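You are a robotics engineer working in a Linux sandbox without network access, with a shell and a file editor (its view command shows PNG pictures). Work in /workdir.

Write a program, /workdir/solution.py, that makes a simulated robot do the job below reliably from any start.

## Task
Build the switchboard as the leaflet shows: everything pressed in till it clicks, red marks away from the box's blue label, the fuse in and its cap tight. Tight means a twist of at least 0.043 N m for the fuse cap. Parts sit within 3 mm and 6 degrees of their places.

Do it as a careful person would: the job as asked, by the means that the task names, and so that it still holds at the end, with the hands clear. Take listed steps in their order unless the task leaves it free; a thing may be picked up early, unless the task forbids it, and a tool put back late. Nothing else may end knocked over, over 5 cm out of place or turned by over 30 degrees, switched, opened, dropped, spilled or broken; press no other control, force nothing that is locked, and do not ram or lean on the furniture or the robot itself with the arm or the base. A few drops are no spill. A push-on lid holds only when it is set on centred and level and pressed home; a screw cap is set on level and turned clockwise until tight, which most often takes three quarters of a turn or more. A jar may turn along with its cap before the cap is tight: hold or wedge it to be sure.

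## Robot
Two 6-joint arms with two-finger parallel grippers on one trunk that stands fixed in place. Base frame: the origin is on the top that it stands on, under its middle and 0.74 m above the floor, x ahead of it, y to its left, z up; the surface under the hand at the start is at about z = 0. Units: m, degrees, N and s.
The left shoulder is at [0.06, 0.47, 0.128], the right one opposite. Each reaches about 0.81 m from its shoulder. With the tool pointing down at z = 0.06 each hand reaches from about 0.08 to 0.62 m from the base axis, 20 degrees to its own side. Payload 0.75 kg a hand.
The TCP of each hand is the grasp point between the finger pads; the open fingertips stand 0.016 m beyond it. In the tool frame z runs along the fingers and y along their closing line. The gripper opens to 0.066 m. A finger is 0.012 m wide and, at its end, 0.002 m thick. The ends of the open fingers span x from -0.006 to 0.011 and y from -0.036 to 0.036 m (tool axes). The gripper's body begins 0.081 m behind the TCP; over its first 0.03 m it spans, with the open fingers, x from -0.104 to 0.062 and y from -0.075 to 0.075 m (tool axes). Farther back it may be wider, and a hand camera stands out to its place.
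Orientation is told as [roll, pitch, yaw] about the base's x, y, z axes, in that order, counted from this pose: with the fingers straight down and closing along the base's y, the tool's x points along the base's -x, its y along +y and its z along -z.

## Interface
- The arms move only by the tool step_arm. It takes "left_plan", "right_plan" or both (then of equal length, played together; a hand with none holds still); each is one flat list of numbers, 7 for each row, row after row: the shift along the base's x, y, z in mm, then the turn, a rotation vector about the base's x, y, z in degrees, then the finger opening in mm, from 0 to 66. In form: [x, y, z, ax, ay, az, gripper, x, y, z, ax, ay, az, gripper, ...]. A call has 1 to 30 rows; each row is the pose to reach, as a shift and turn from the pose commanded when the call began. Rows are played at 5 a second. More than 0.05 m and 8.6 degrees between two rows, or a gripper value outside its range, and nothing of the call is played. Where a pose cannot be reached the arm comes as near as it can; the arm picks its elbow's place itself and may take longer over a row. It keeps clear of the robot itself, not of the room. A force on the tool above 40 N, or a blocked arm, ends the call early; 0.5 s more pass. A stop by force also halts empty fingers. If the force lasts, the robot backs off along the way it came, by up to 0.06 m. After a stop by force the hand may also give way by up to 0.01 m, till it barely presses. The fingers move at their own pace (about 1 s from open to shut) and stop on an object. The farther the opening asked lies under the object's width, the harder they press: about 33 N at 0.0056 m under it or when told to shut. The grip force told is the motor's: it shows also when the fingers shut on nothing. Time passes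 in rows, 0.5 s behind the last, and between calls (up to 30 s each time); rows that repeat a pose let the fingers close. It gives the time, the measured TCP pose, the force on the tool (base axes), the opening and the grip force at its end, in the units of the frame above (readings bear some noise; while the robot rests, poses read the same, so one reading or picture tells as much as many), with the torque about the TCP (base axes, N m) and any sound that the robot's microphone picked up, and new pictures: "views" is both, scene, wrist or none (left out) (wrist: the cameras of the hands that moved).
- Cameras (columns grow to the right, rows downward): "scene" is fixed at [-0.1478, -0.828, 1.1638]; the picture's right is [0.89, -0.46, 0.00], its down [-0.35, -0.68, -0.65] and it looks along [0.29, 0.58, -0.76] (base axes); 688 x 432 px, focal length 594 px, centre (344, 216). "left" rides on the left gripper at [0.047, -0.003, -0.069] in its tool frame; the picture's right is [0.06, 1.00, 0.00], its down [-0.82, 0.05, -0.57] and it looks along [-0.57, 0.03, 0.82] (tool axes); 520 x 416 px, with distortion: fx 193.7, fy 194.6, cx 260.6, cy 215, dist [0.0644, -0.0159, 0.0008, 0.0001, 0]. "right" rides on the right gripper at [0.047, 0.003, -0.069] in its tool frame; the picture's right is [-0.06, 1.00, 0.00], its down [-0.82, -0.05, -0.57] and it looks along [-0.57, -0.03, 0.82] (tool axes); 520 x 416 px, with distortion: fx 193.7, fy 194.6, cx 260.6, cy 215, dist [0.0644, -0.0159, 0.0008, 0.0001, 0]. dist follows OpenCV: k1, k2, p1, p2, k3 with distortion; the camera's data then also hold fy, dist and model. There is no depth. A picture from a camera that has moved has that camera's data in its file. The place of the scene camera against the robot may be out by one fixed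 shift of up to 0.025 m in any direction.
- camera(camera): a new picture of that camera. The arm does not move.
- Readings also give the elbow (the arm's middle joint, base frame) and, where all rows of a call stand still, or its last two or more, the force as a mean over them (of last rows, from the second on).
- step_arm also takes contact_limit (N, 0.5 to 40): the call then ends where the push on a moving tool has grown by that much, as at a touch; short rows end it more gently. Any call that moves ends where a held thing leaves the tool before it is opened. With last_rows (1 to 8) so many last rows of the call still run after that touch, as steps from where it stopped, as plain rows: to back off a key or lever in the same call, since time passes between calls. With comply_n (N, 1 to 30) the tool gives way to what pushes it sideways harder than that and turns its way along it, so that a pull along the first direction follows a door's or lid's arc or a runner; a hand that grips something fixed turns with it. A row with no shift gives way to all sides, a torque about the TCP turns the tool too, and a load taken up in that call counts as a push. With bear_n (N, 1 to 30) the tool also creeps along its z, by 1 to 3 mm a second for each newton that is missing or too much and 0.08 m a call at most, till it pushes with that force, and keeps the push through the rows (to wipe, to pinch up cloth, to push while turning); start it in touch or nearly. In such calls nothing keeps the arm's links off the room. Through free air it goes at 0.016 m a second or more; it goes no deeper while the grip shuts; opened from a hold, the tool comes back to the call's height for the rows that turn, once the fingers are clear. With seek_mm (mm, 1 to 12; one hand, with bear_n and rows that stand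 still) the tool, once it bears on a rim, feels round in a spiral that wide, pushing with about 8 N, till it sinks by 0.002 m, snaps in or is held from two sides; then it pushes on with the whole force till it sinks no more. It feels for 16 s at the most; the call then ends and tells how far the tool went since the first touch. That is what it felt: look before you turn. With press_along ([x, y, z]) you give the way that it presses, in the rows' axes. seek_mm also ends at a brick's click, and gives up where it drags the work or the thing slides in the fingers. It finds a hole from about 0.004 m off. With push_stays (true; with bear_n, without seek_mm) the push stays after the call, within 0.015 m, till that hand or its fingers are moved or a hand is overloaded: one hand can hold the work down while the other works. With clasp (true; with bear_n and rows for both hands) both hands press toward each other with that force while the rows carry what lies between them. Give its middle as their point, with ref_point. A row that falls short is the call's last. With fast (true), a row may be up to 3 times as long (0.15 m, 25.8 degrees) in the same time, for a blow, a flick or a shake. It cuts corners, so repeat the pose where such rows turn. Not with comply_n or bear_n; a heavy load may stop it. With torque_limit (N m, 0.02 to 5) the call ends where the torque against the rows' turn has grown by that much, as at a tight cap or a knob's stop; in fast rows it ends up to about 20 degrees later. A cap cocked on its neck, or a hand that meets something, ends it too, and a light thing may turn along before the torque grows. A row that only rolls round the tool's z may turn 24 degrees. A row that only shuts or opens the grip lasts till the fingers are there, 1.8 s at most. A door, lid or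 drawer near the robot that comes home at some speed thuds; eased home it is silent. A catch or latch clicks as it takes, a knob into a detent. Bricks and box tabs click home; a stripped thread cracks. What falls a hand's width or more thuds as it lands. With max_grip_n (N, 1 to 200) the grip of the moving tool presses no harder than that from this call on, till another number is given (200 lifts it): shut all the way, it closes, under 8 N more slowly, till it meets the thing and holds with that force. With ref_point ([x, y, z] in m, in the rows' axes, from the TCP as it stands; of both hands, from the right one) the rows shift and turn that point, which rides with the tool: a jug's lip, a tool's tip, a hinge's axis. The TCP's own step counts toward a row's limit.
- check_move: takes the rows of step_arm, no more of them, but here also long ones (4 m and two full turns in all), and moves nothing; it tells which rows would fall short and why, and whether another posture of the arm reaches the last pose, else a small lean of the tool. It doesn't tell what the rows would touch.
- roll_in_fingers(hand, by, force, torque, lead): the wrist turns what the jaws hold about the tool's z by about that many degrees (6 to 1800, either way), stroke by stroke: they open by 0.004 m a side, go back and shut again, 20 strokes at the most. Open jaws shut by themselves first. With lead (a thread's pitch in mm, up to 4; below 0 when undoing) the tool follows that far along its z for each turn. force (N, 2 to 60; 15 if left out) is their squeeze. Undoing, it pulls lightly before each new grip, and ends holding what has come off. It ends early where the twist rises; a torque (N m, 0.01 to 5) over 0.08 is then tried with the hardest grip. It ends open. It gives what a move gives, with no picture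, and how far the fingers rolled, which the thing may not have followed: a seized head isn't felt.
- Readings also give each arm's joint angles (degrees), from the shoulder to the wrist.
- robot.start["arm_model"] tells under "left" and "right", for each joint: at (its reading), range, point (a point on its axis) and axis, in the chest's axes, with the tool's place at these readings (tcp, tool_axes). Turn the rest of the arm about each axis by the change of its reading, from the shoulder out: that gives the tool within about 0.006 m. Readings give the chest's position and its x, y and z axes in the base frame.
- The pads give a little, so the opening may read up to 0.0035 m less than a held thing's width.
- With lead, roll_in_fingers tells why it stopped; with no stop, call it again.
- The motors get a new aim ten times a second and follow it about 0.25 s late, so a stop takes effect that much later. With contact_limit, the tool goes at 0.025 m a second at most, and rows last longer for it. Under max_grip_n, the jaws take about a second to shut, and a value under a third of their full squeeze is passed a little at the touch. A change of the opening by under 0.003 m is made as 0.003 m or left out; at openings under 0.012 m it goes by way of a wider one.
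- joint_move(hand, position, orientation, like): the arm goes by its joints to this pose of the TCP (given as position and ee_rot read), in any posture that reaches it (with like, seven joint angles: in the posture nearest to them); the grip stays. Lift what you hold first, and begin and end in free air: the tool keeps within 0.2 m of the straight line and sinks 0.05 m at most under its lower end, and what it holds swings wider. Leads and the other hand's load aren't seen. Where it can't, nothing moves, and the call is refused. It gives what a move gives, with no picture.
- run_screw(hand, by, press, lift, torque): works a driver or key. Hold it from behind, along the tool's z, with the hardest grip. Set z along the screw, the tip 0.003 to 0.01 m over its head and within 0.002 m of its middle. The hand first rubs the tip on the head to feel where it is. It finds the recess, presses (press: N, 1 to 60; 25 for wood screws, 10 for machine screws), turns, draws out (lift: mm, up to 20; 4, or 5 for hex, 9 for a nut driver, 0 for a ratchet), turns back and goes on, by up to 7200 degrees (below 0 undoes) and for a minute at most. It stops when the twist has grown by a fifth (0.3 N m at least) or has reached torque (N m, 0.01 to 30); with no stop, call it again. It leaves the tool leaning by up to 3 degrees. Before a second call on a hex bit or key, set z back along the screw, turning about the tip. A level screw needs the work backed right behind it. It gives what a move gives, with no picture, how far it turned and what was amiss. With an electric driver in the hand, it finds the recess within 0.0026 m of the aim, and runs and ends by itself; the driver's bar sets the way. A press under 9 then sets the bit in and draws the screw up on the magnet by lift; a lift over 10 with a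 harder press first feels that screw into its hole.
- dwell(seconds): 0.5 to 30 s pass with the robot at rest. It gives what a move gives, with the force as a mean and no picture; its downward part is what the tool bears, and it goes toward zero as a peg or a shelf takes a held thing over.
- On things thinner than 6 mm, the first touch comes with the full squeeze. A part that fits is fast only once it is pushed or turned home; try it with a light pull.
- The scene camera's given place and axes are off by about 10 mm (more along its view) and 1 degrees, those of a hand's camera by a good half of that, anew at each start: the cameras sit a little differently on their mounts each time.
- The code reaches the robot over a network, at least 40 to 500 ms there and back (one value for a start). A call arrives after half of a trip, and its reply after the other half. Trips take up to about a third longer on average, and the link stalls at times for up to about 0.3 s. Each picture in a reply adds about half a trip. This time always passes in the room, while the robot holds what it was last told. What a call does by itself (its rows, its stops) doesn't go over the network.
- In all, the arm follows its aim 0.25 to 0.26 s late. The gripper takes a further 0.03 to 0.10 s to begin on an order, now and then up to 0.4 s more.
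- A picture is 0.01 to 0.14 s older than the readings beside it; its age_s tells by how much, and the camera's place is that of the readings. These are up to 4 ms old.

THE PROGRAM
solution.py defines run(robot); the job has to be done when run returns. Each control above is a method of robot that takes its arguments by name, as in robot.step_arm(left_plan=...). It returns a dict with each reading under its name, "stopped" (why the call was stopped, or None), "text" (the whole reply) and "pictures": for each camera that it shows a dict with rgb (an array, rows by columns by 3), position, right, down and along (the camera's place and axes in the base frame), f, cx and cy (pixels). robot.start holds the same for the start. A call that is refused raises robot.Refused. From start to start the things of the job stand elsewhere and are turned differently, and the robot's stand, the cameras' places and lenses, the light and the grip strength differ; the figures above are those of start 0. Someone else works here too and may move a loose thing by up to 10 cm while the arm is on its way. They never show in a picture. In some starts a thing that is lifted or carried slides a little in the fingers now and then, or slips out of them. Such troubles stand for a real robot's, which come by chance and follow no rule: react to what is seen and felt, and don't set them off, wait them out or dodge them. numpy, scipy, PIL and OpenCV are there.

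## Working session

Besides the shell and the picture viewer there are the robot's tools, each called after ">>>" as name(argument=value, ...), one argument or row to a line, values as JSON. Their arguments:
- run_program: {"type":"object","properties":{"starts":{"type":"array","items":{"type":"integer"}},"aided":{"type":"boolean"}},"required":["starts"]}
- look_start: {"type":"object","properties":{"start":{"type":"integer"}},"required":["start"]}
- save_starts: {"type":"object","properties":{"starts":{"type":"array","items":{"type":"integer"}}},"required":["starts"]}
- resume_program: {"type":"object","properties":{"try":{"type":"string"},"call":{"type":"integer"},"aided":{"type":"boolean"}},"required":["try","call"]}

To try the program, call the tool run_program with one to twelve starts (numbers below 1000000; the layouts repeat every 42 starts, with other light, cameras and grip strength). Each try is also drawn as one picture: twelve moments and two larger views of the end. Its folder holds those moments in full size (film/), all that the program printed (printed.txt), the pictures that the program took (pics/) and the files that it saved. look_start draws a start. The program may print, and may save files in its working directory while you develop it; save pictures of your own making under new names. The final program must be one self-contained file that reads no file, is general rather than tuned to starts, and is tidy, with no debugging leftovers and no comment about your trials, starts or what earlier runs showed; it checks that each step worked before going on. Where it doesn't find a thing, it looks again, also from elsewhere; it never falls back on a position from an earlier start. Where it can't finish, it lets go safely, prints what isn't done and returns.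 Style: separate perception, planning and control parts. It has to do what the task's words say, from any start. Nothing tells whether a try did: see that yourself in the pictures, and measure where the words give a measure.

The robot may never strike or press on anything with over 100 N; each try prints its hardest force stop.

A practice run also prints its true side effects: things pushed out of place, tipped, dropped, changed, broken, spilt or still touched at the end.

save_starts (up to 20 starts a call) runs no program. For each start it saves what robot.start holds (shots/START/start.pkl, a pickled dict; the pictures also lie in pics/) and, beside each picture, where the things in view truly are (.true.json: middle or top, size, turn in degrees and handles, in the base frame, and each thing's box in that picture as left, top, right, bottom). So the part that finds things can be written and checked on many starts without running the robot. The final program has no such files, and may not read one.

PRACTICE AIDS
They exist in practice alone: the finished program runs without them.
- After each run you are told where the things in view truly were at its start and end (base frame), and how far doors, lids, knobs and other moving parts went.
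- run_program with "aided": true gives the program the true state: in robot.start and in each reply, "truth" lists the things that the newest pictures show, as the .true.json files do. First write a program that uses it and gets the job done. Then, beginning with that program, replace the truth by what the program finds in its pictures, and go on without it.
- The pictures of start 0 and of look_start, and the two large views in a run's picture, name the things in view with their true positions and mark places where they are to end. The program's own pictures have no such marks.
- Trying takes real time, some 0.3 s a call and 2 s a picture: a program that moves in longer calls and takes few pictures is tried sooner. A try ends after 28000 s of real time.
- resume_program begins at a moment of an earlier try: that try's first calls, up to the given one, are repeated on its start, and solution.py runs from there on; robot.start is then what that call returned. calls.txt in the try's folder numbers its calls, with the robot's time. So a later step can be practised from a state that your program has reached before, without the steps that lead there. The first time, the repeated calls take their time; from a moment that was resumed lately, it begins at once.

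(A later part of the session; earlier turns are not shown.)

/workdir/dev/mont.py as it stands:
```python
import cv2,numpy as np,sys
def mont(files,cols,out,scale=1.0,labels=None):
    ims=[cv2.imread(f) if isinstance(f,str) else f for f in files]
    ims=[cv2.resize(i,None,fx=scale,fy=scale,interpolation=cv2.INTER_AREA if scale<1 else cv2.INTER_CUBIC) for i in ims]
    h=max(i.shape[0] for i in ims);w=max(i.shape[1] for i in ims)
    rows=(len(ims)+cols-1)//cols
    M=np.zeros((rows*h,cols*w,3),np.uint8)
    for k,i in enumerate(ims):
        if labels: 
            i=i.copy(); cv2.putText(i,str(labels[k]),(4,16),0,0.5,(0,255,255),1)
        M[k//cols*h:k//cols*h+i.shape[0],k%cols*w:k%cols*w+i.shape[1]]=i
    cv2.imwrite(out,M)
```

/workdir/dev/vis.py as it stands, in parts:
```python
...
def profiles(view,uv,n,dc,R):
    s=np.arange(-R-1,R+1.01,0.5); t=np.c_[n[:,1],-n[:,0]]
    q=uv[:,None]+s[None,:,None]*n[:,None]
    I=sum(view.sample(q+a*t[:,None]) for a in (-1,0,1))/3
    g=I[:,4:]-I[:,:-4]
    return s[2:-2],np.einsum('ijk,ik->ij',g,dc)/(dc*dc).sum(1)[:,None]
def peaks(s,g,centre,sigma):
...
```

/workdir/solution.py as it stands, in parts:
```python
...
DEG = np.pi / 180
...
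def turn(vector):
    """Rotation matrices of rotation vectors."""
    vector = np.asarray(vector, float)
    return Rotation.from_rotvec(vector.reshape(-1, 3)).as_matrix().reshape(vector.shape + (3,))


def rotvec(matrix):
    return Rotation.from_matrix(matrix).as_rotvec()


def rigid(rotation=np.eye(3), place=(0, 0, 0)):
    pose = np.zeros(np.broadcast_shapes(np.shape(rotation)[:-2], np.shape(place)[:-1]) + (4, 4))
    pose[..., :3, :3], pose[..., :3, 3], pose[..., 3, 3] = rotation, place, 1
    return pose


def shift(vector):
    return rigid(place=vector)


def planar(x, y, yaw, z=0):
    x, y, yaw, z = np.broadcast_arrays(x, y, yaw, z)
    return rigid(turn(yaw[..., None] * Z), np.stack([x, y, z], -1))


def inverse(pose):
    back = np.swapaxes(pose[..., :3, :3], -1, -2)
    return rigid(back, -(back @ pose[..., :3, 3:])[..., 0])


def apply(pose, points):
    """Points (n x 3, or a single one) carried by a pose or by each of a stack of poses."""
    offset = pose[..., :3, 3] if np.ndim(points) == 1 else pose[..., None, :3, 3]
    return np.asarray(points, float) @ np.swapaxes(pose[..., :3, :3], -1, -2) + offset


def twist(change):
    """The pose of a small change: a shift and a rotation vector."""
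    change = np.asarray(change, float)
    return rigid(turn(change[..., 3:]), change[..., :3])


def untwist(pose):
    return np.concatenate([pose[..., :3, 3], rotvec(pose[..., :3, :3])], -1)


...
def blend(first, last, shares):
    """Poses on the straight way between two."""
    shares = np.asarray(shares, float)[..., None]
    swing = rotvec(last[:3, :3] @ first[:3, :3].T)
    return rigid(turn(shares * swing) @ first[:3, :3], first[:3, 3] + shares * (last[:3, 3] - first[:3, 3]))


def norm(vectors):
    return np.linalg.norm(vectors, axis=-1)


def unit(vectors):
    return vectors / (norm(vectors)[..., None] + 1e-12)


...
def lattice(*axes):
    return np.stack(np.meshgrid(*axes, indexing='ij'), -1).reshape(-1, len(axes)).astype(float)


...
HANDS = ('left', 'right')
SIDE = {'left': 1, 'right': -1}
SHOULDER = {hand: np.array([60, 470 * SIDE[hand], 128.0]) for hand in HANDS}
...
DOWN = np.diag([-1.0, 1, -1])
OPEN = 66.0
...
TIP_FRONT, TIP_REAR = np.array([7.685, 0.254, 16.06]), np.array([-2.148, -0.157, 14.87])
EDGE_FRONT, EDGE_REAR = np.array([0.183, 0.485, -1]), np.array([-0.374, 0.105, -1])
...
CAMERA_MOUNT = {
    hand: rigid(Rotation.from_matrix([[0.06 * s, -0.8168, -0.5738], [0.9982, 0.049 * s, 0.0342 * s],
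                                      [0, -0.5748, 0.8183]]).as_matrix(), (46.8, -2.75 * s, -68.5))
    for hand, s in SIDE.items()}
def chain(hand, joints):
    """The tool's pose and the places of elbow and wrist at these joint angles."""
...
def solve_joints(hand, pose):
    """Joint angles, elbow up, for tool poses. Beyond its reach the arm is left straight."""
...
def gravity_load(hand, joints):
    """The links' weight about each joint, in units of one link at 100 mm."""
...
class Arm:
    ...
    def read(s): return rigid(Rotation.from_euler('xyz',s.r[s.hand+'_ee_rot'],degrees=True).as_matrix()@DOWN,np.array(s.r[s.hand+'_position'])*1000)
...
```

View /workdir/dev/m1.png

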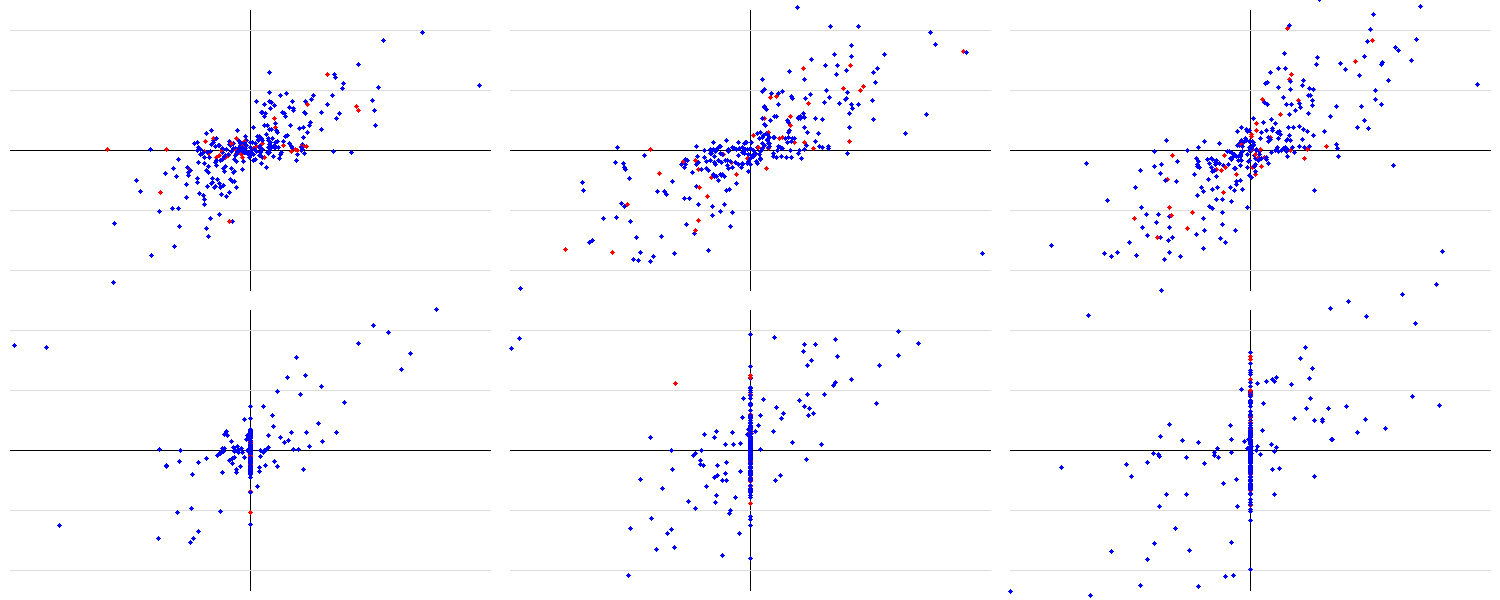

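```bash
cd /workdir/src; cat > 20_parts.py <<'E'
# ======================================================================================================
# The parts, and where the leaflet puts them
# ======================================================================================================

# Classes of pixels, and the paints of the parts: a class and a colour in a white-balanced picture.
TABLE, WHITE, DARK, SLATE, WARM, RED, GREEN = range(7)
PAINT = {'table': (TABLE, (85, 112, 106)), 'white': (WHITE, (165, 172, 176)), 'steel': (WHITE, (110, 125, 140)),
         'dark': (DARK, (46, 48, 56)), 'black': (DARK, (24, 24, 28)), 'slate': (SLATE, (95, 105, 122)),
         'tan': (WARM, (150, 135, 85)), 'wood': (WARM, (160, 125, 80)), 'yellow': (WARM, (140, 135, 40)),
         'red': (RED, (140, 40, 40)), 'green': (GREEN, (35, 120, 60))}

PITCH, ROW, PLATE_TOP = 22.5, 39.0, 40.0
BODY_HEIGHT, FACE_HEIGHT = 22.0, 31.0
NARROW = ('switch', 'fuse holder', 'pilot light', 'bell push')
WIDE = ('socket', 'regulator')


def cuboid(xs, ys, zs):
    return lattice(xs, ys, zs)


def rod(radius, zs, x=0, y=0, sides=16):
    angles = np.arange(sides) * 2 * np.pi / sides
    return np.array([(x + radius * np.cos(a), y + radius * np.sin(a), z) for z in zs for a in angles])


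def both(half):
    return -half, half


class Shape:
    """A part as painted convex solids, with points along its edges and the ways in which it can rest."""

    def __init__(self, solids, rests, turns=1, spacing=2.0):
        self.turns = turns
        self.classes = np.array([PAINT[paint][0] for paint, _ in solids])
        self.colours = np.array([PAINT[paint][1] for paint, _ in solids], float)
        self.corners = np.concatenate([corners for _, corners in solids])
        self.low, self.high = self.corners.min(0), self.corners.max(0)
        self.middle, self.radius = (self.low + self.high) / 2, norm(self.high - self.low) / 2
        self.rests = [self.resting(turn(np.array(rest) * DEG)) for rest in rests]
        planes, edges = [], []
        for _, corners in solids:
            hull = ConvexHull(corners)
            _, first, face = np.unique(hull.equations.round(4) + 0.0, axis=0, return_index=True, return_inverse=True)
            planes.append(hull.equations[first])
            for one, (triangle, neighbours) in enumerate(zip(hull.simplices, hull.neighbors)):
                for corner, other in enumerate(neighbours):
                    if other > one and face[one] != face[other]:
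                        a, b = corners[np.delete(triangle, corner)]
                        count = max(1, round(norm(b - a) / spacing))
                        edges += [(a + (b - a) * (k + 0.5) / count, (b - a) / count,
                                   hull.equations[one, :3], hull.equations[other, :3]) for k in range(count)]
        self.planes = np.concatenate(planes)
        self.owner = np.repeat(np.arange(len(planes)), [len(p) for p in planes])
        self.first_plane = np.searchsorted(self.owner, np.arange(len(planes)))
        edges = np.array(edges)
        self.points, self.steps, self.sides = edges[:, 0], edges[:, 1], edges[:, 2:]

    def resting(self, rotation):
        """The pose in which the part, turned so, lies on the table with its middle over the origin."""
        middle = rotation @ self.middle
        return rigid(rotation, (-middle[0], -middle[1], -(self.corners @ rotation[2]).min()))

    def cast(self, origin, rays):
        """For each ray: how far along it the part is met, on which solid, and the normal there."""
        slope = (self.planes[:, :3] @ rays.T).astype(np.float32)
        slope[slope == 0] = 1e-9
        depth = -(self.planes[:, :3] @ origin + self.planes[:, 3]).astype(np.float32)[:, None] / slope
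        entries = np.where(slope < 0, depth, -np.inf)
        near = np.maximum.reduceat(entries, self.first_plane)
        far = np.minimum.reduceat(np.where(slope > 0, depth, np.inf), self.first_plane)
        near[(near > far) | (near < 0)] = np.inf
        solid = near.argmin(0)
        face = np.where(self.owner[:, None] == solid, entries, -np.inf).argmax(0)
        return near.min(0), solid, self.planes[face, :3]

    def distance(self, points):
        """From the part's bounding box; below zero inside it."""
        beyond = np.abs(points - self.middle) - (self.high - self.low) / 2
        return norm(np.maximum(beyond, 0)) + np.minimum(beyond.max(-1), 0)


def box_shape():
    wall, slot, divider = 3, 19.45, 1.57
    x, y, plate = 88 - wall, 78 - wall, (PLATE_TOP - 12, PLATE_TOP)
    solids = [('white', cuboid(both(88), (s * y, s * 78), (0, PLATE_TOP))) for s in both(1)]
    solids += [('white', cuboid((s * x, s * 88), both(y), (0, PLATE_TOP))) for s in both(1)]
    solids += [('slate', cuboid(both(x), ys, plate)) for ys in ((-y, -ROW - slot), both(ROW - slot), (ROW + slot, y))]
    for row, cuts in ((ROW, (-2, 0, 1)), (-ROW, (-2, -1, 0, 1))):
        bars = [(s * x, s * (3 * PITCH - divider)) for s in both(1)]
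        bars += [(cut * PITCH - divider, cut * PITCH + divider) for cut in cuts]
        solids += [('slate', cuboid(xs, (row - slot, row + slot), plate)) for xs in bars]
    return Shape(solids + [('black', cuboid(both(x), both(y), (1, 15)))], [(0, 0, 0)], spacing=3.0)


def module_shape(wide, face, turns=1):
    body, cap, side = (20.5, 22.2, 85) if wide else (9.3, 11.0, 85)
    foot = cuboid(both(body - 2), both(17.1), [0])
    solids = [('dark', np.concatenate([foot, cuboid(both(body), both(19.1), (3, BODY_HEIGHT))])),
              ('white', cuboid(both(cap), both(22.5), (BODY_HEIGHT, FACE_HEIGHT)))]
    rests = [(0, 0, 0), (0, side, 0), (0, -side, 0), (80, 0, 0), (-80, 0, 0), (0, 180, 0)]
    return Shape(solids + face, rests, turns)


def rocker(half, ys, proud):
    """A piece of the switch's sloping rocker."""
    return np.array([(x, y, z) for x in both(half) for y in ys for z in (30, 33.5 - 0.067 * y + proud)])


def frame_shape():
    bars = [cuboid(both(74), (s * 22.9, s * 29.3), (0, 8)) for s in both(1)]
    bars += [cuboid((s * 67.7, s * 74), both(22.9), (0, 8)) for s in both(1)]
    return Shape([('tan', bar) for bar in bars], [(0, 0, 0)], turns=2, spacing=3.0)


PRINT = (30, FACE_HEIGHT + 0.1)
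ROUND_RESTS = [(0, 0, 0), (0, 90, 0), (0, 180, 0)]
SHAPES = {
    'box': box_shape(),
    'switch': module_shape(False, [('white', rocker(9.4, both(20.5), 0)), ('red', rocker(4, (15.6, 18.5), 0.1))]),
    'fuse holder': module_shape(False, [('dark', rod(5.9, (30, 35.2)))], turns=2),
    'pilot light': module_shape(False, [('green', cuboid(both(6.3), both(13.1), (30, 32)))], turns=2),
    'bell push': module_shape(False, [('yellow', cuboid(both(9), (-16.6, 13.4), (30, 33.3))),
                                      ('red', cuboid(both(3.8), (16.6, 19.5), PRINT))]),
    'socket': module_shape(True, [('red', cuboid(both(3.9), (18.1, 20.9), PRINT)),
                                  ('black', rod(4.1, PRINT, 0, 10.4, 10))]
                           + [('black', rod(2.7, PRINT, x, -11.6, 8)) for x in both(9.55)]),
    'regulator': module_shape(True, [('red', cuboid(both(3.9), (17.2, 20), PRINT)), ('steel', rod(3, (30, 40.5)))]),
    'frame': frame_shape(),
    'knob': Shape([('dark', rod(12.4, (0, 16))), ('red', cuboid(both(1.5), (1, 12), (15, 16.4)))], ROUND_RESTS),
    'fuse cap': Shape([('dark', rod(9.5, (0, 18)))], ROUND_RESTS, turns=12),
    'fuse': Shape([('steel', rod(3, (0, 5), sides=12)), ('white', rod(3, (5, 27), sides=12)),
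                   ('steel', rod(3, (27, 32), sides=12))], ROUND_RESTS[:2], turns=12),
    'block': Shape([('wood', cuboid(both(22), both(22), (0, 15.5)))], [(0, 0, 0)], turns=4),
}
FUSE_IN_BLOCK = shift(5 * Z)

# The modules in the leaflet's order, each with its middle in the box's frame. The blue label is at -y.
SLOTS = [(kind, shift((x * PITCH, y, PLATE_TOP - BODY_HEIGHT))) for kind, x, y in (
    ('switch', -2.5, ROW), ('socket', -1, ROW), ('switch', 0.5, ROW), ('socket', 2, ROW),
    ('fuse holder', -2.5, -ROW), ('pilot light', -1.5, -ROW), ('switch', -0.5, -ROW),
    ('bell push', 0.5, -ROW), ('regulator', 2, -ROW))]
FRAME_SEATS = [shift((0, y, PLATE_TOP)) for y in (ROW, -ROW)]
STOCK = {'box': 1, 'switch': 3, 'fuse holder': 1, 'pilot light': 1, 'bell push': 1, 'socket': 2, 'regulator': 1,
         'frame': 2, 'knob': 1, 'fuse cap': 1, 'block': 1, 'fuse': 1}
E
cat > 30_vision.py <<'E'
# ======================================================================================================
# Perception: single pictures
# ======================================================================================================

TABLE_COLOUR = np.array(PAINT['table'][1], float)


class View:
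    """A hand camera's picture, white-balanced on the table, with the arm's readings beside it."""

    def __init__(self, picture, hand, joints, opening):
        self.hand, self.joints, self.opening = hand, joints, opening
        self.focal = np.array([picture['f'], picture.get('fy', picture['f'])])
        self.centre = np.array([picture['cx'], picture['cy']])
        self.lens = np.array(picture.get('dist', np.zeros(5)), float)
        raw = picture['rgb'].astype(np.float32) + 1
        self.size = np.array(raw.shape[1::-1])
        red, green, blue = cv2.resize(raw, None, fx=0.25, fy=0.25, interpolation=cv2.INTER_AREA).reshape(-1, 3).T
        table = (green > 1.17 * red) & (green > 0.96 * blue) & (green < 1.25 * blue) & (green > 45)
        seen = np.median([red[table], green[table], blue[table]], 1) if table.mean() > 0.02 else TABLE_COLOUR
        self.image = raw * (TABLE_COLOUR / seen).astype(np.float32)
        self.labels = classify(self.image)
        self.hidden = np.zeros(raw.shape[:2], bool)

    def project(self, points):
        """Pixels of points in the camera's frame."""
        x, y = np.moveaxis(points[..., :2] / np.maximum(points[..., 2:], 1e-3), -1, 0)
        r2 = np.minimum(x * x + y * y, 3.5)
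        k1, k2, p1, p2 = self.lens[:4]
        gain = 1 + r2 * (k1 + r2 * k2)
        return np.stack([x * gain + 2 * p1 * x * y + p2 * (r2 + 2 * x * x),
                         y * gain + 2 * p2 * x * y + p1 * (r2 + 2 * y * y)], -1) * self.focal + self.centre

    def rays(self, pixels):
        rays = np.ones(np.shape(pixels)[:-1] + (3,))
        rays[..., :2] = (pixels - self.centre) / self.focal
        for _ in range(4):
            rays[..., :2] += (pixels - self.project(rays)) / self.focal / 1.05
        return rays

    def sample(self, pixels):
        return cv2.remap(self.image, pixels.astype(np.float32), None, cv2.INTER_LINEAR,
                         borderMode=cv2.BORDER_REPLICATE)

    def label_at(self, points, labels=None):
        """The class that shows where these points of the camera's frame lie; -1 where the picture doesn't tell."""
        pixels = np.rint(self.project(points)).astype(int)
        inside = (points[..., 2] > 10) & ((pixels > 2) & (pixels < self.size - 3)).all(-1)
        column, row = np.moveaxis(pixels * inside[..., None], -1, 0)
        return np.where(inside & ~self.hidden[row, column], (self.labels if labels is None else labels)[row, column], -1)

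    def hide_fingers(self, mount):
        mask = np.zeros(self.hidden.shape, np.uint8)
        edge = np.array([TIP_FRONT + EDGE_FRONT * back for back in (42, 30, 15, 0)]
                        + [TIP_REAR + EDGE_REAR * back for back in (0, 25, 50, 65)]) + self.opening / 2 * Y
        for side in both(1):
            pixels = self.project(apply(inverse(mount), edge * (1, side, 1)))
            out, bottom = self.centre[0] + side * self.size[0], 2 * self.size[1]
            outline = [(out, pixels[0, 1] - 12), pixels[0] - (0, 6), *pixels[1:], (pixels[-1, 0], bottom), (out, bottom)]
            cv2.fillPoly(mask, [np.rint(outline).astype(np.int32)], 1)
        self.hidden = cv2.dilate(mask, np.ones((7, 7), np.uint8)) > 0


def classify(image):
    """The class of each pixel, from its brightness and hue against the table's."""
    red, green, blue = np.log(cv2.GaussianBlur(image, (0, 0), 0.7) / TABLE_COLOUR.astype(np.float32)).transpose(2, 0, 1)
    light, rosy, bluish = (red + green + blue) / 3, red - green, blue - green
    labels = np.full(light.shape, TABLE, np.int8)
    labels[(rosy > 0.11) & (light > -0.2)] = WHITE
    labels[light > 0.42] = WHITE
    labels[(rosy > 0.08) & (bluish > 0.14) & (light < 0.35)] = SLATE
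    labels[(light < -0.7) | ((light < -0.33) & (rosy > 0.11))] = DARK
    labels[(rosy > 0.15) & (bluish < -0.2) & (light > -0.8)] = WARM
    labels[(rosy > 0.62) & (bluish > -0.25) & (light > -0.8)] = RED
    labels[(rosy < -0.25) & (bluish < -0.2) & (light > -0.8)] = GREEN
    return labels


def render(scene, rays):
    """What the rays meet of the (shape, pose in the camera's frame) pairs: depth, item, class and normal."""
    depth, item = np.full(len(rays), np.inf), np.full(len(rays), -1)
    label, colour, normal = np.full(len(rays), TABLE), np.tile(TABLE_COLOUR, (len(rays), 1)), np.zeros((len(rays), 3))
    directions = unit(rays)
    for index, (shape, pose) in enumerate(scene):
        middle = apply(pose, shape.middle)
        near = np.flatnonzero(middle @ middle - (directions @ middle) ** 2 < shape.radius ** 2)
        if len(near):
            far, solid, facing = shape.cast(inverse(pose)[:3, 3], rays[near] @ pose[:3, :3])
            front = far < depth[near]
            hit = near[front]
            depth[hit], item[hit], normal[hit] = far[front], index, facing[front] @ pose[:3, :3].T
            label[hit], colour[hit] = shape.classes[solid[front]], shape.colours[solid[front]]
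    return depth, item, label, colour, normal


def edge_normals(view, points, steps):
    """Pixels of edge points, the edges' normals there, and the steps' lengths in pixels."""
    pixels = view.project(points)
    along = (view.project(points + 0.05 * steps) - pixels) / 0.05
    return pixels, unit(along)[:, ::-1] * (-1, 1), norm(along)


def visible_edges(view, shape, pose, others, up):
    """The edge points that should show, and the change of colour expected across each."""
    toward = inverse(pose)[:3, 3] - shape.points
    index = np.flatnonzero(((shape.sides * toward[:, None]).sum(-1) > 0).any(1))
    index = index[view.label_at(apply(pose, shape.points[index])) >= 0]
    points = apply(pose, shape.points[index])
    normals = edge_normals(view, points, shape.steps[index] @ pose[:3, :3].T)[1]
    across = np.c_[normals / view.focal, np.zeros(len(index))]
    rays = np.concatenate([points / points[:, 2:] + reach * across for reach in (0.15, -0.15, 1.2, -1.2)])
    depth, item, _, colour, facing = render([(shape, pose), *others], rays)
    colour[item >= 0] *= 0.68 + 0.32 * (facing[item >= 0] @ up)[:, None]
    depth, colour = depth.reshape(4, -1)[:2] - points[:, 2], colour.reshape(4, -1, 3)
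    contrast = colour[0] - colour[1]
    good = (np.abs(depth).min(0) < 1) & (depth.min(0) > -1.5) & (norm(contrast) > 25)
    good &= norm(colour[2] - colour[3] - contrast) < 0.5 * norm(contrast)
    return index[good], contrast[good]


def edge_profiles(view, pixels, normals, contrast, reach):
    """How much of the expected change of colour is found at each offset along the normals."""
    offsets = np.arange(-reach - 1, reach + 1.01, 0.5)
    line = pixels[:, None] + offsets[:, None] * normals[:, None]
    colours = sum(view.sample(line + aside * normals[:, None, ::-1] * (1, -1)) for aside in (-1, 0, 1)) / 3
    change = np.einsum('ijk,ik->ij', colours[:, 4:] - colours[:, :-4], contrast)
    return offsets[2:-2], change / (contrast ** 2).sum(1)[:, None]


def nearest_peaks(offsets, strength, expected, spread):
    """The offset and strength of each profile's best peak near where it is expected."""
    peak = np.zeros(strength.shape, bool)
    peak[:, 1:-1] = (strength[:, 1:-1] >= strength[:, :-2]) & (strength[:, 1:-1] > strength[:, 2:])
    worth = peak * strength * np.exp(-0.5 * ((offsets - np.reshape(expected, (-1, 1))) / spread) ** 2)
    rows, best = np.arange(len(worth)), np.clip(worth.argmax(1), 1, len(offsets) - 2)
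    before, top, after = (strength[rows, best + k] for k in (-1, 0, 1))
    fine = np.clip((before - after) / np.minimum(before - 2 * top + after, -1e-6), -1, 1)
    return offsets[best] + 0.25 * fine, np.where(worth[rows, best] > 0, top, 0)


class EdgeFit:
    """A shape's pose in the camera's frame, fitted to a picture's edges from a guess and its covariance.

    score is the share of its edges that were found; information and pull are the normal equations of the
    picture alone, for a small change of the fitted pose.
    """

    def __init__(self, view, shape, guess, covariance, others, up):
        self.pose, self.score, self.length = guess, 0.0, 0.0
        self.information, self.pull = np.zeros((6, 6)), np.zeros(6)
        prior, scatter = np.linalg.inv(covariance), np.linalg.cholesky(covariance)
        random, reach = np.random.default_rng(0), None
        for _ in range(5):
            index, contrast = visible_edges(view, shape, self.pose, others, up)
            if len(index) < 8:
                self.score = self.length = 0.0
                return
            points = shape.points[index]
            pixels, normals, lengths = edge_normals(view, apply(self.pose, points),
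                                                    shape.steps[index] @ self.pose[:3, :3].T)
            nudged = view.project(apply(self.pose @ twist(1e-4 * np.eye(6)), points))
            slope = ((nudged - pixels) * normals).sum(-1).T / 1e-4
            if reach is None:
                doubt = np.percentile(norm(slope @ scatter), 80)
                reach = np.clip(2.5 * doubt, 3, 36)
            offsets, strength = edge_profiles(view, pixels, normals, contrast, int(reach))
            change = np.zeros(6)
            if reach > 4:
                tries = random.normal(size=(3000, 6)) @ scatter.T * min(1, reach / 2.5 / doubt)
                tries[0] = 0
                some = random.permutation(len(index))[:200]
                smooth = cv2.GaussianBlur(np.clip(strength[some], -0.1, 0.5), (0, 0), reach / 4, sigmaY=0.01)
                smooth[:, [0, -1]] = 0
                cell = np.clip(np.rint(2 * (slope[some] @ tries.T - offsets[0])).astype(int), 0, len(offsets) - 1)
                change = tries[np.take_along_axis(smooth, cell, 1).sum(0).argmax()]
            gone, share = untwist(inverse(guess) @ self.pose), np.minimum(lengths / 3, 1)
            for spread in (4, 3, 2, 1.5) if reach > 4 else (2, 1.5, 1, 1):
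                found, height = nearest_peaks(offsets, strength, slope @ change, spread)
                weight = share * np.clip(height / 0.25, 0, 1) ** 2 / (1 + (2 * (found - slope @ change) / spread) ** 2) ** 2
                weight *= 5 / (1 + weight.sum() / 150)
                self.information = slope.T @ (slope * weight[:, None])
                change = np.linalg.solve(self.information + prior, slope.T @ (weight * found) - prior @ gone)
            miss = found - slope @ change
            self.pose, self.pull = self.pose @ twist(change), slope.T @ (weight * miss)
            self.score = np.average((height > 0.12) & (np.abs(miss) < 0.9), weights=lengths)
            self.length = lengths.sum()
            if reach <= 3 and np.percentile(np.abs(slope @ change), 90) < 0.7:
                return
            reach = max(3, reach / 2.2)


def find_mount(views):
    """The camera's true pose on its hand, from the outline of the fingers at several openings."""
    nominal, edges = CAMERA_MOUNT[views[0].hand], []
    for first, last, count in ((TIP_FRONT + 32 * EDGE_FRONT, TIP_FRONT, 24), (TIP_FRONT, TIP_REAR, 6),
                               (TIP_REAR, TIP_REAR + 45 * EDGE_REAR, 30)):
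        edges += [(first + (last - first) * k / (count + 3), unit(last - first)) for k in range(2, count + 2)]
    points, steps = np.swapaxes(edges, 0, 1)
    steps = np.concatenate([steps, steps * (-1, 1, -1)])
    points = [np.concatenate([(points + view.opening / 2 * Y) * (1, side, 1) for side in (1, -1)]) for view in views]

    def mounted(error):
        return shift(error[..., :3]) @ nominal @ twist(error * (0, 0, 0, DEG, DEG, DEG))

    def outline(error):
        back = inverse(mounted(error))
        return [edge_normals(view, apply(back, p), steps @ back[:3, :3].T)[:2] for view, p in zip(views, points)]

    tries = np.pad(lattice(*[np.arange(-20, 21, 2)] * 3), ((0, 0), (0, 3)))
    worth = np.zeros(len(tries))
    for view, p, (_, normals) in zip(views, points, outline(np.zeros(6))):
        light = np.minimum(np.log(cv2.GaussianBlur(view.image.mean(2), (0, 0), 2.5)), np.log(90))
        pixels = view.project(apply(inverse(mounted(tries)), p[::2]))
        outer, inner = (cv2.remap(light, (pixels + s * normals[::2]).astype(np.float32), None, cv2.INTER_LINEAR,
                                  borderMode=cv2.BORDER_REPLICATE) for s in (4, -4))
        worth += (outer - inner).sum(1)
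    error = tries[worth.argmax()]
    for spread in (4, 3, 2, 1.5):
        marks = []
        for view, (pixels, normals) in zip(views, outline(error)):
            found, height = nearest_peaks(*edge_profiles(view, pixels, normals, np.full((len(pixels), 3), 50.0), 8), 0, spread)
            marks.append((pixels + found[:, None] * normals, normals, np.clip(height / 0.3, 0, 1)))

        def misses(trial):
            return np.concatenate([((pixels - mark) * normals).sum(1) * weight
                                   for (pixels, _), (mark, normals, weight) in zip(outline(trial), marks)]
                                  + [trial / (10, 10, 10, 1.2, 1.2, 1.2)])
        result = least_squares(misses, error, loss='cauchy', f_scale=0.15 * spread, max_nfev=12)
        error = result.x
    sharp = np.concatenate([weight for _, _, weight in marks]) > 0.5
    return mounted(error), np.mean(sharp & (np.abs(result.fun[:-6]) < 0.6))


def match_template(view, labels, camera, shape, rest, seed, span):
    """The pose near a seed, resting so on the table, that explains the most pixels, and the area it explains."""
    corners = apply(rest, shape.corners)
    height, radius = corners[:, 2].max() * 0.85, norm(corners[:, :2]).max()
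    cell = max(1.2, radius / 22)
    slant = norm(seed[:2] - camera[:2, 3]) / max(camera[2, 3] - height, 20)
    inner = int((radius + height * min(slant, 1.5)) / cell) + 1
    outer = inner + int(span / cell) + 1
    steps = np.arange(-outer, outer + 1) * cell
    ground = lattice(steps + seed[0], steps + seed[1], [height]).reshape(len(steps), len(steps), 3)
    seen = view.label_at(apply(inverse(camera), ground), labels)
    evidence = {c: np.select([seen == c, seen < 0, seen == TABLE], [1, -0.1, -1], -0.4).astype(np.float32)
                for c in set(shape.classes)}
    core = slice(outer - inner, outer + inner + 1)
    rays = ground[core, core].reshape(-1, 3) - camera[:3, 3]
    near = np.flatnonzero(norm(np.cross(unit(rays), np.r_[seed[:2], height / 2] - camera[:3, 3])) < shape.radius + 4)
    turns = shape.turns if rest[2, 2] > 0.99 else 1
    best = (-np.inf, None)
    for yaw in np.arange(0, 2 * np.pi / turns, min(15 * DEG, 7 / radius)):
        pose = planar(seed[0], seed[1], yaw) @ rest
        depth, solid, _ = shape.cast(apply(inverse(pose), camera[:3, 3]), rays[near] @ pose[:3, :3])
        template = np.full(len(rays), -1)
        template[near] = np.where(np.isfinite(depth), shape.classes[solid], -1)
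        template = template.reshape(2 * inner + 1, -1)
        worth = sum(cv2.matchTemplate(e, (template == c).astype(np.float32), cv2.TM_CCORR) for c, e in evidence.items())
        if worth.max() * cell ** 2 > best[0]:
            offset = (np.array(np.unravel_index(worth.argmax(), worth.shape)) - (outer - inner)) * cell
            best = worth.max() * cell ** 2, shift(np.r_[offset, 0]) @ pose
    return best


def window(view, shape, pose, margin):
    """The pixels round a shape, thinned out where there are many, and the size of their grid."""
    corners = apply(pose, shape.corners)
    if corners[:, 2].max() < 15:
        return np.zeros((0, 2), int), (0, 0), 1
    pixels = view.project(corners[corners[:, 2] >= 15])
    low = np.maximum(pixels.min(0) - margin, 0).astype(int)
    high = np.minimum(pixels.max(0) + margin + 1, view.size).astype(int)
    step = 1 + int(np.sqrt(np.prod(np.maximum(high - low, 0))) / 90)
    columns, rows = (np.arange(a, b, step) for a, b in zip(low, high))
    return lattice(rows, columns)[:, ::-1].astype(int), (len(rows), len(columns)), step


class Likeness:
    """How well the pixels' classes bear out a shape at a pose, among other shapes.

    shown: the share of it that is in view; inside: the share of that which has the right class; bare: the
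    share that shows the table instead; around: the share of its surround that shows the table or the others.
    """

    def __init__(self, view, shape, pose, others):
        self.shown = self.inside = self.bare = self.around = self.area = 0.0
        pixels, size, step = window(view, shape, pose, 6)
        if not len(pixels):
            return
        rays = view.rays(pixels)
        _, item, expected, _, _ = render([(shape, pose), *others], rays)
        whole = render([(shape, pose)], rays)[1] == 0
        seen, free = view.labels[pixels[:, 1], pixels[:, 0]], ~view.hidden[pixels[:, 1], pixels[:, 0]]
        mine = (item == 0) & free
        ring = ndimage.binary_dilation(whole.reshape(size), iterations=max(2, 5 // step))
        ring = (ring & ~ndimage.binary_dilation(whole.reshape(size))).ravel() & free
        if mine.any() and ring.any():
            framed = view.project(apply(pose, shape.points))
            self.shown = mine.sum() / whole.sum() * ((framed > 0) & (framed < view.size)).all(1).mean()
            self.inside, self.bare = np.mean(seen[mine] == expected[mine]), np.mean(seen[mine] == TABLE)
            self.around = np.mean((seen[ring] == TABLE) | (item[ring] > 0))
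            self.area = mine.sum() * step ** 2
E
cat > 50_control.py <<'E'
# ======================================================================================================
# Control
# ======================================================================================================

FRICTION_BAND = np.array([0.12, 0.58, 0.4, 0.12, 0.17, 0.18]) * DEG
SAG = np.array([0, 0.11, 0.11, 0.9, 0.6, 0]) * DEG


class Arm:
    """Moves one arm by its joint readings, and makes up for the friction and sag of its joints."""

    def __init__(self, robot, hand):
        self.robot, self.hand, self.reply = robot, hand, robot.start
        self.jaws, self.lag, self.band = OPEN, np.zeros(6), FRICTION_BAND.copy()
        self.command = self.aim(self.joints, 0)

    def reading(self, name):
        return np.array(self.reply[f'{self.hand}_{name}'], float)

    @property
    def pose(self):
        rotation = Rotation.from_euler('xyz', self.reading('ee_rot'), degrees=True).as_matrix()
        return rigid(rotation @ DOWN, 1000 * self.reading('position'))

    @property
    def joints(self):
        return solve_joints(self.hand, self.pose)

    @property
    def opening(self):
        return 1000 * float(self.reading('opening'))

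    def aim(self, joints, way):
        """The pose to command so that the joints, moving these ways, come to these angles."""
        return chain(self.hand, joints - SAG * gravity_load(self.hand, joints) + self.lag + way * self.band)[0]

    def rows(self, poses):
        turns = rotvec(poses[:, :3, :3] @ self.command[:3, :3].T) / DEG
        return np.c_[poses[:, :3, 3] - self.command[:3, 3], turns, np.full(len(poses), self.jaws)].ravel().tolist()

    def play(self, poses, **options):
        """Commands these poses one after the other, and tells whether all of them were played."""
        rows, last = [], self.command
        for pose in poses:
            gap = untwist(inverse(last) @ pose)
            count = int(max(norm(gap[:3]) / 45, norm(gap[3:]) / (8.2 * DEG))) + 1
            rows.extend(blend(last, pose, np.arange(1, count + 1) / count))
            last = pose
        rows = np.array(rows)
        while len(rows):
            near = norm(rotvec(rows[:30, :3, :3] @ self.command[:3, :3].T)) < 150 * DEG
            count = len(near) if near.all() else near.argmin()
            self.reply = self.robot.step_arm(**{f'{self.hand}_plan': self.rows(rows[:count])}, **options)
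            if self.reply['stopped'] or 'out of reach' in self.reply['text']:
                note('stop', self.hand, extra(self.reply))  #D
                self.command = self.pose
                return False
            self.command, rows = rows[count - 1], rows[count:]
        return True

    def follow(self, path, **options):
        """Takes the joints along a path of angles, and leaves them at rest in the middle of their friction."""
        path, before = np.array(path), self.joints
        steps = np.diff(np.vstack([before, path]), axis=0)
        ways = np.sign(steps) * (np.abs(steps) > 0.03 * DEG / len(path))
        poses = list(self.aim(path, ways))
        if not self.play(poses + [poses[-1]] * 2 + [self.aim(path[-1], 0)], **options):
            return False
        short = np.clip(path[-1] - self.joints, -1.5 * DEG, 1.5 * DEG)
        self.lag += 0.4 * short * np.abs(ways[-1])
        self.band = np.clip(self.band + 0.1 * short * ways[-1] * (0.3, 1, 1, 0, 0, 0),
                            0.7 * FRICTION_BAND, 1.5 * FRICTION_BAND)
        return True

    def set_jaws(self, opening, **options):
        self.jaws = float(np.clip(opening, 0, OPEN))
        self.play([self.command] * 2, **options)

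    def view(self):
        picture = self.robot.camera(camera=self.hand)
        self.reply = {**self.reply, **picture}
        return View(picture['pictures'][self.hand], self.hand, self.joints, self.opening)
E
cat > ../dev/devtail.py <<'E'
# ---------------- development only ----------------
import pickle, time as _time, os as _os, traceback as _tb
np.set_printoptions(suppress=True, linewidth=200, precision=2)
cv2.setNumThreads(1)
_LOG = []
_T0 = _time.process_time()
def note(*a):
    with open('notes.txt', 'a') as f: print(f'[{DEV.n} p{DEV.pics}]', *[f'{x:.2f}' if isinstance(x, (float, np.floating)) else x for x in a], file=f)
def extra(r):
    return ' | '.join(l for l in r['text'].split('\n') if not l.startswith(('left_', 'right_', 'chest', 'time_s', 'left joints', 'right joints')))[:400]
class DEV:
    n = 0; pics = 0; truth = []
class Tap:
    def __init__(s, robot):
        s._r = robot; s.start = robot.start; s.Refused = robot.Refused; DEV.truth = robot.start.get('truth', [])
        _LOG.append(('start', {}, s._slim(robot.start)))
    def _slim(s, r):
        r = dict(r)
        if r.get('pictures'): r['pictures'] = {k: {**v, 'rgb': cv2.imencode('.png', np.ascontiguousarray(v['rgb']), [cv2.IMWRITE_PNG_COMPRESSION, 1])[1]} for k, v in r['pictures'].items()}
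        return r
    def __getattr__(s, name):
        def call(**kw):
            r = getattr(s._r, name)(**kw); DEV.n += 1; DEV.pics += len(r.get('pictures') or {})
            if 'truth' in r and r.get('pictures'): DEV.truth = r['truth']
            _LOG.append((name, kw, s._slim(r))); return r
        return call
_run = run
def run(robot):
    try: _run(Tap(robot))
    except Exception: note('CRASH', _tb.format_exc()); print(_tb.format_exc()[-900:])
    finally:
        note('cpu', _time.process_time() - _T0); pickle.dump(_LOG, open('log.pkl', 'wb'))
E
cat > ../dev/build.py <<'E'
import glob,sys
def source(dev=True,job=None):
    fs=sorted(glob.glob('/workdir/src/[0-9]*.py')); t='\n\n'.join(open(f).read() for f in fs)
    if not dev: return ''.join(l for l in t.splitlines(True) if not l.rstrip().endswith('#D'))
    return "import os; os.environ['OMP_NUM_THREADS']=os.environ['OPENBLAS_NUM_THREADS']='1'\n"+t+(open(job).read() if job else '')+'\n'+open('/workdir/dev/devtail.py').read()
if __name__=='__main__':
    a=sys.argv[1:]; t=source(a[:1]!=['final'],a[0] if a and a[0]!='final' else None); compile(t,'solution.py','exec'); open('/workdir/solution.py','w').write(t); print(t.count('\n'),'lines')
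E
cat > ../dev/x_survey.py <<'E'

def survey_poses(hand):
    s=SIDE[hand]
    rings=[(215,0,(20,95) if s>0 else (-25,35,100)),(400,0,(75,40,5) if s>0 else (75,40,5,-25)),(470,20,(15,40,62) if s>0 else (-5,20,42,62))]
    for r,lean,azs in rings:
        for az in azs:
            yield shift(SHOULDER[hand]*(1,1,0))@planar(0,0,-s*az*DEG)@rigid(turn(-lean*DEG*Y)@DOWN,(r,0,240))
def run(robot):
    arms={h:Arm(robot,h) for h in HANDS}
    def go(a,T):
        q0,q1=a.joints,solve_joints(a.hand,T); n=int(abs(q1-q0).max()/(3*DEG))+1
        a.follow(q0+(q1-q0)*np.arange(1,n+1)[:,None]/n)
    park={h:shift(SHOULDER[h]*(1,1,0))@rigid(DOWN,(230,0,290)) for h in HANDS}
    for h,a in arms.items():
        V=[]
        for g in (22,44,66): a.set_jaws(g); V.append(a.view())
        note(h,extra(a.reply),list(a.reply))
        m,q=find_mount(V); note(h,untwist(inverse(CAMERA_MOUNT[h])@m)*[1,1,1,57,57,57],q)
        go(a,park[h])
    for h,a in arms.items():
        for T in survey_poses(h): go(a,T); a.view(); note(untwist(inverse(T)@a.pose)*[1,1,1,57,57,57])
        go(a,park[h])
E
cd ..; python dev/build.py dev/x_survey.py
```

```text
757 lines
```

>>> run_program(
  starts=[3],
  aided=true,
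)

```text
start 3: the program ran to its end; ended at 125 s after 55 calls; force stops 0; side effects: none; picture: runs/012_start3/film.png
truly, at the start (base frame, m): switchboard box middle [0.35, -0.095, 0.02], turned -90.0 degrees; cartridge fuse middle [0.413, -0.342, 0.021], turned -109.0 degrees; switch module middle [0.563, 0.198, 0.011], turned -147.0 degrees; socket module middle [0.218, -0.518, 0.016], turned -134.0 degrees; switch module middle [0.403, 0.178, 0.011], turned 56.0 degrees; socket module middle [0.273, -0.4, 0.016], turned 172.0 degrees; fuse holder module middle [0.294, 0.107, 0.011], turned 68.0 degrees; pilot light module middle [0.43, 0.047, 0.01], turned -126.0 degrees; switch module middle [0.196, 0.129, 0.011], turned 169.0 degrees; bell push module middle [0.486, -0.025, 0.01], turned -149.0 degrees; fan regulator module middle [0.069, -0.297, 0.021], turned 3.0 degrees; regulator knob middle [0.202, -0.139, 0.008], turned -175.0 degrees; fuse cap middle [0.536, -0.409, 0.009], turned 8.0 degrees; cover frame middle [0.173, 0.296, 0.004], turned -55.0 degrees; cover frame middle [0.29, -0.247, 0.004], turned 15.0 degrees; fuse block middle [0.413, -0.342, 0.008], turned -109.0 degrees
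truly, at the end (base frame, m): switchboard box middle [0.35, -0.095, 0.02], turned -90.0 degrees; switch module middle [0.563, 0.198, 0.011], turned -147.0 degrees; socket module middle [0.218, -0.518, 0.016], turned -134.0 degrees; switch module middle [0.403, 0.178, 0.011], turned 56.0 degrees; socket module middle [0.273, -0.4, 0.016], turned 172.0 degrees; fuse holder module middle [0.294, 0.107, 0.011], turned 68.0 degrees; pilot light module middle [0.43, 0.047, 0.01], turned -126.0 degrees; switch module middle [0.196, 0.129, 0.011], turned 169.0 degrees; bell push module middle [0.486, -0.025, 0.01], turned -149.0 degrees; fan regulator module middle [0.069, -0.297, 0.021], turned 3.0 degrees; regulator knob middle [0.202, -0.139, 0.008], turned -175.0 degrees; fuse cap middle [0.536, -0.409, 0.009], turned 8.0 degrees; cover frame middle [0.173, 0.296, 0.004], turned -55.0 degrees; cover frame middle [0.29, -0.247, 0.004], turned 15.0 degrees; long lamp stem middle [0.26, 0.5, 0.04], turned -90.0 degrees; wide lamp collar middle [0.26, 0.42, 0.006], turned -90.0 degrees
```

```bash
cd /workdir/runs; cat 012_start3/notes.txt | cut -c1-600
```

```text
[6 p3] left taken ['stopped', 'text', 'time_s', 'left_position', 'left_ee_rot', 'left_wrist_force', 'left_mean force', 'left_torque', 'left_opening', 'left_gripper_force', 'left_joint angles', 'left_elbow', 'right_position', 'right_ee_rot', 'right_wrist_force', 'right_mean force', 'right_torque', 'right_opening', 'right_gripper_force', 'right_joint angles', 'right_elbow', "left joints allow a turn about the tool's z of", 'chest position', 'chest axes', 'truth', 'pictures', 'taken']
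[6 p3] left [-0.25  2.89 -9.55 -0.54  0.   -0.12] 0.84
[14 p6] right taken ['stopped', 'text', 'time_s', 'left_position', 'left_ee_rot', 'left_wrist_force', 'left_mean force', 'left_torque', 'left_opening', 'left_gripper_force', 'left_joint angles', 'left_elbow', 'right_position', 'right_ee_rot', 'right_wrist_force', 'right_mean force', 'right_torque', 'right_opening', 'right_gripper_force', 'right_joint angles', 'right_elbow', "right joints allow a turn about the tool's z of", 'chest position', 'chest axes', 'truth', 'pictures', 'taken']
[14 p6] right [-1.91  2.96  5.04  0.39  0.26  0.23] 0.99
[17 p7] [ 0.2  -0.14 -0.   -0.2  -0.2  -0.2 ]
[19 p8] [-2.22  0.03  1.8  -0.1   0.4   0.  ]
[21 p9] [-0.25  0.42 -2.1  -0.1  -0.    0.2 ]
[23 p10] [0.45 0.04 2.8  0.   0.2  0.  ]
[25 p11] [-0.9  -0.86  2.4  -0.2   0.5   0.  ]
[27 p12] [-1.14  0.41  0.84 -0.1  -0.2  -0.  ]
[29 p13] [ 2.    2.8  -1.15 -0.2   0.1  -0.28]
[31 p14] [-1.67 -3.04 -0.67  0.07 -0.3   0.19]
[34 p15] [ 1.03  1.13 -2.3  -0.1  -0.1   0.1 ]
[36 p16] [-0.38 -0.65  4.4   0.    0.7  -0.2 ]
[38 p17] [ 0.25  0.52 -3.2  -0.   -0.7  -0.1 ]
[40 p18] [ 1.23 -0.71  1.7   0.1   0.3  -0.  ]
[42 p19] [-1.61  0.85  1.   -0.    0.3   0.  ]
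[44 p20] [-0.35 -0.9   1.9   0.1   0.4  -0.  ]
[46 p21] [-0.85 -1.87  2.6  -0.1   0.3   0.4 ]
[48 p22] [ 0.29  2.3  -1.59  0.06 -0.3  -0.37]
[50 p23] [-1.74  0.85 -4.37 -0.3  -0.5  -0.  ]
[52 p24] [0.18 0.94 1.85 0.13 0.   0.09]
[54 p25] [ 0.32 -1.85 -1.5   0.27  0.    0.19]
[55 p25] cpu 1.21
```

```bash
cd /workdir/dev; cat > off.py <<'E'
import os; os.environ['OMP_NUM_THREADS']=os.environ['OPENBLAS_NUM_THREADS']='1'
import glob,pickle,sys,time
exec('\n\n'.join(open(f).read() for f in sorted(glob.glob('/workdir/src/[0-9]*.py'))))
from mont import mont
np.set_printoptions(suppress=True,linewidth=200,precision=2)
def note(*a): print(*[f'{x:.2f}' if isinstance(x,(float,np.floating)) else x for x in a])
def rd(r,h): return rigid(Rotation.from_euler('xyz',r[h+'_ee_rot'],degrees=True).as_matrix()@DOWN,np.array(r[h+'_position'])*1000)
def load(run): return pickle.load(open(glob.glob(f'/workdir/runs/{run}*/log.pkl')[0] if '_' not in run else f'/workdir/runs/{run}/log.pkl','rb'))
def mkview(r,h):
    p=dict(r['pictures'][h]); p['rgb']=cv2.imdecode(p['rgb'],1); v=View(p,h,solve_joints(h,rd(r,h)),r[h+'_opening']*1000); v.truth=r.get('truth'); return v
def views(L): return [mkview(r,h) for n,k,r in L[1:] for h in r.get('pictures') or {} if h!='scene']
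PAL=np.array([(90,120,90),(255,255,255),(0,0,0),(220,140,90),(0,190,240),(0,0,255),(0,255,0)],np.uint8)
def bgr(v): return (255*np.clip(v.image[:,:,::-1]/220,0,1)**.8).astype(np.uint8)
def lab(v): return np.where(v.hidden[...,None],np.uint8(60),PAL[v.labels])
E
python - <<'E'
exec(open('/workdir/dev/off.py').read())
V=views(load('012_start3')); M={h:find_mount([v for v in V[:6] if v.hand==h])[0] for h in HANDS}
ims=[]
for v in V[6:]: v.hide_fingers(M[v.hand])
for i in (1,2,3,6,7,12,13,18): v=V[6+i]; ims+=[bgr(v)[:300],lab(v)[:300]]
mont(ims,4,'m1.png',scale=.95)
E
```

```text
Traceback (most recent call last):
  File "<stdin>", line 2, in <module>
  File "<string>", line 11, in views
  File "<string>", line 10, in mkview
  File "<string>", line 7, in rd
KeyError: 'left_ee_rot'
```

View /workdir/dev/m1.png

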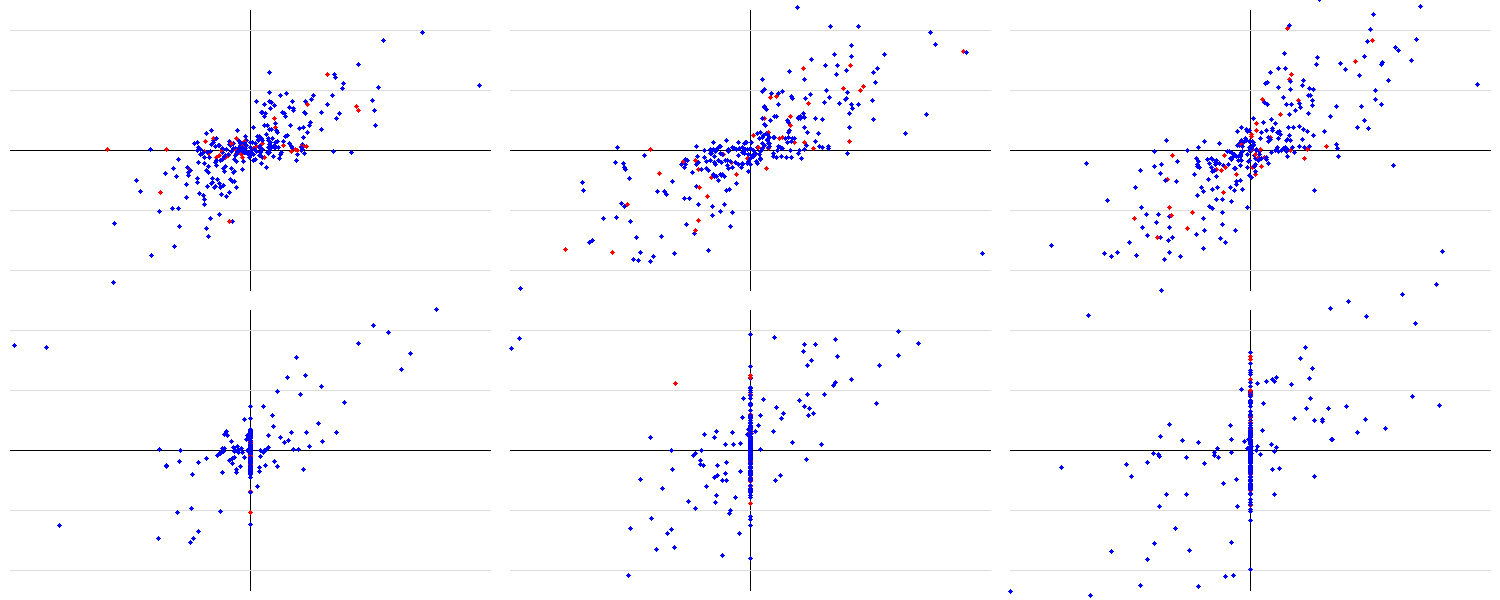

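```bash
cd /workdir; python - <<'E'
p='src/50_control.py'; t=open(p).read()
t=t.replace("""        picture = self.robot.camera(camera=self.hand)
        self.reply = {**self.reply, **picture}
        return View(picture['pictures'][self.hand], self.hand, self.joints, self.opening)""","""        self.play([self.command], views='wrist')
        return View(self.reply['pictures'][self.hand], self.hand, self.joints, self.opening)""")
open(p,'w').write(t)
p='dev/x_survey.py'; t=open(p).read()
t=t.replace("        note(h,extra(a.reply),list(a.reply))\n","").replace("; note(untwist(inverse(T)@a.pose)*[1,1,1,57,57,57])","")
open(p,'w').write(t)
E
python dev/build.py dev/x_survey.py
```

```text
755 lines
```

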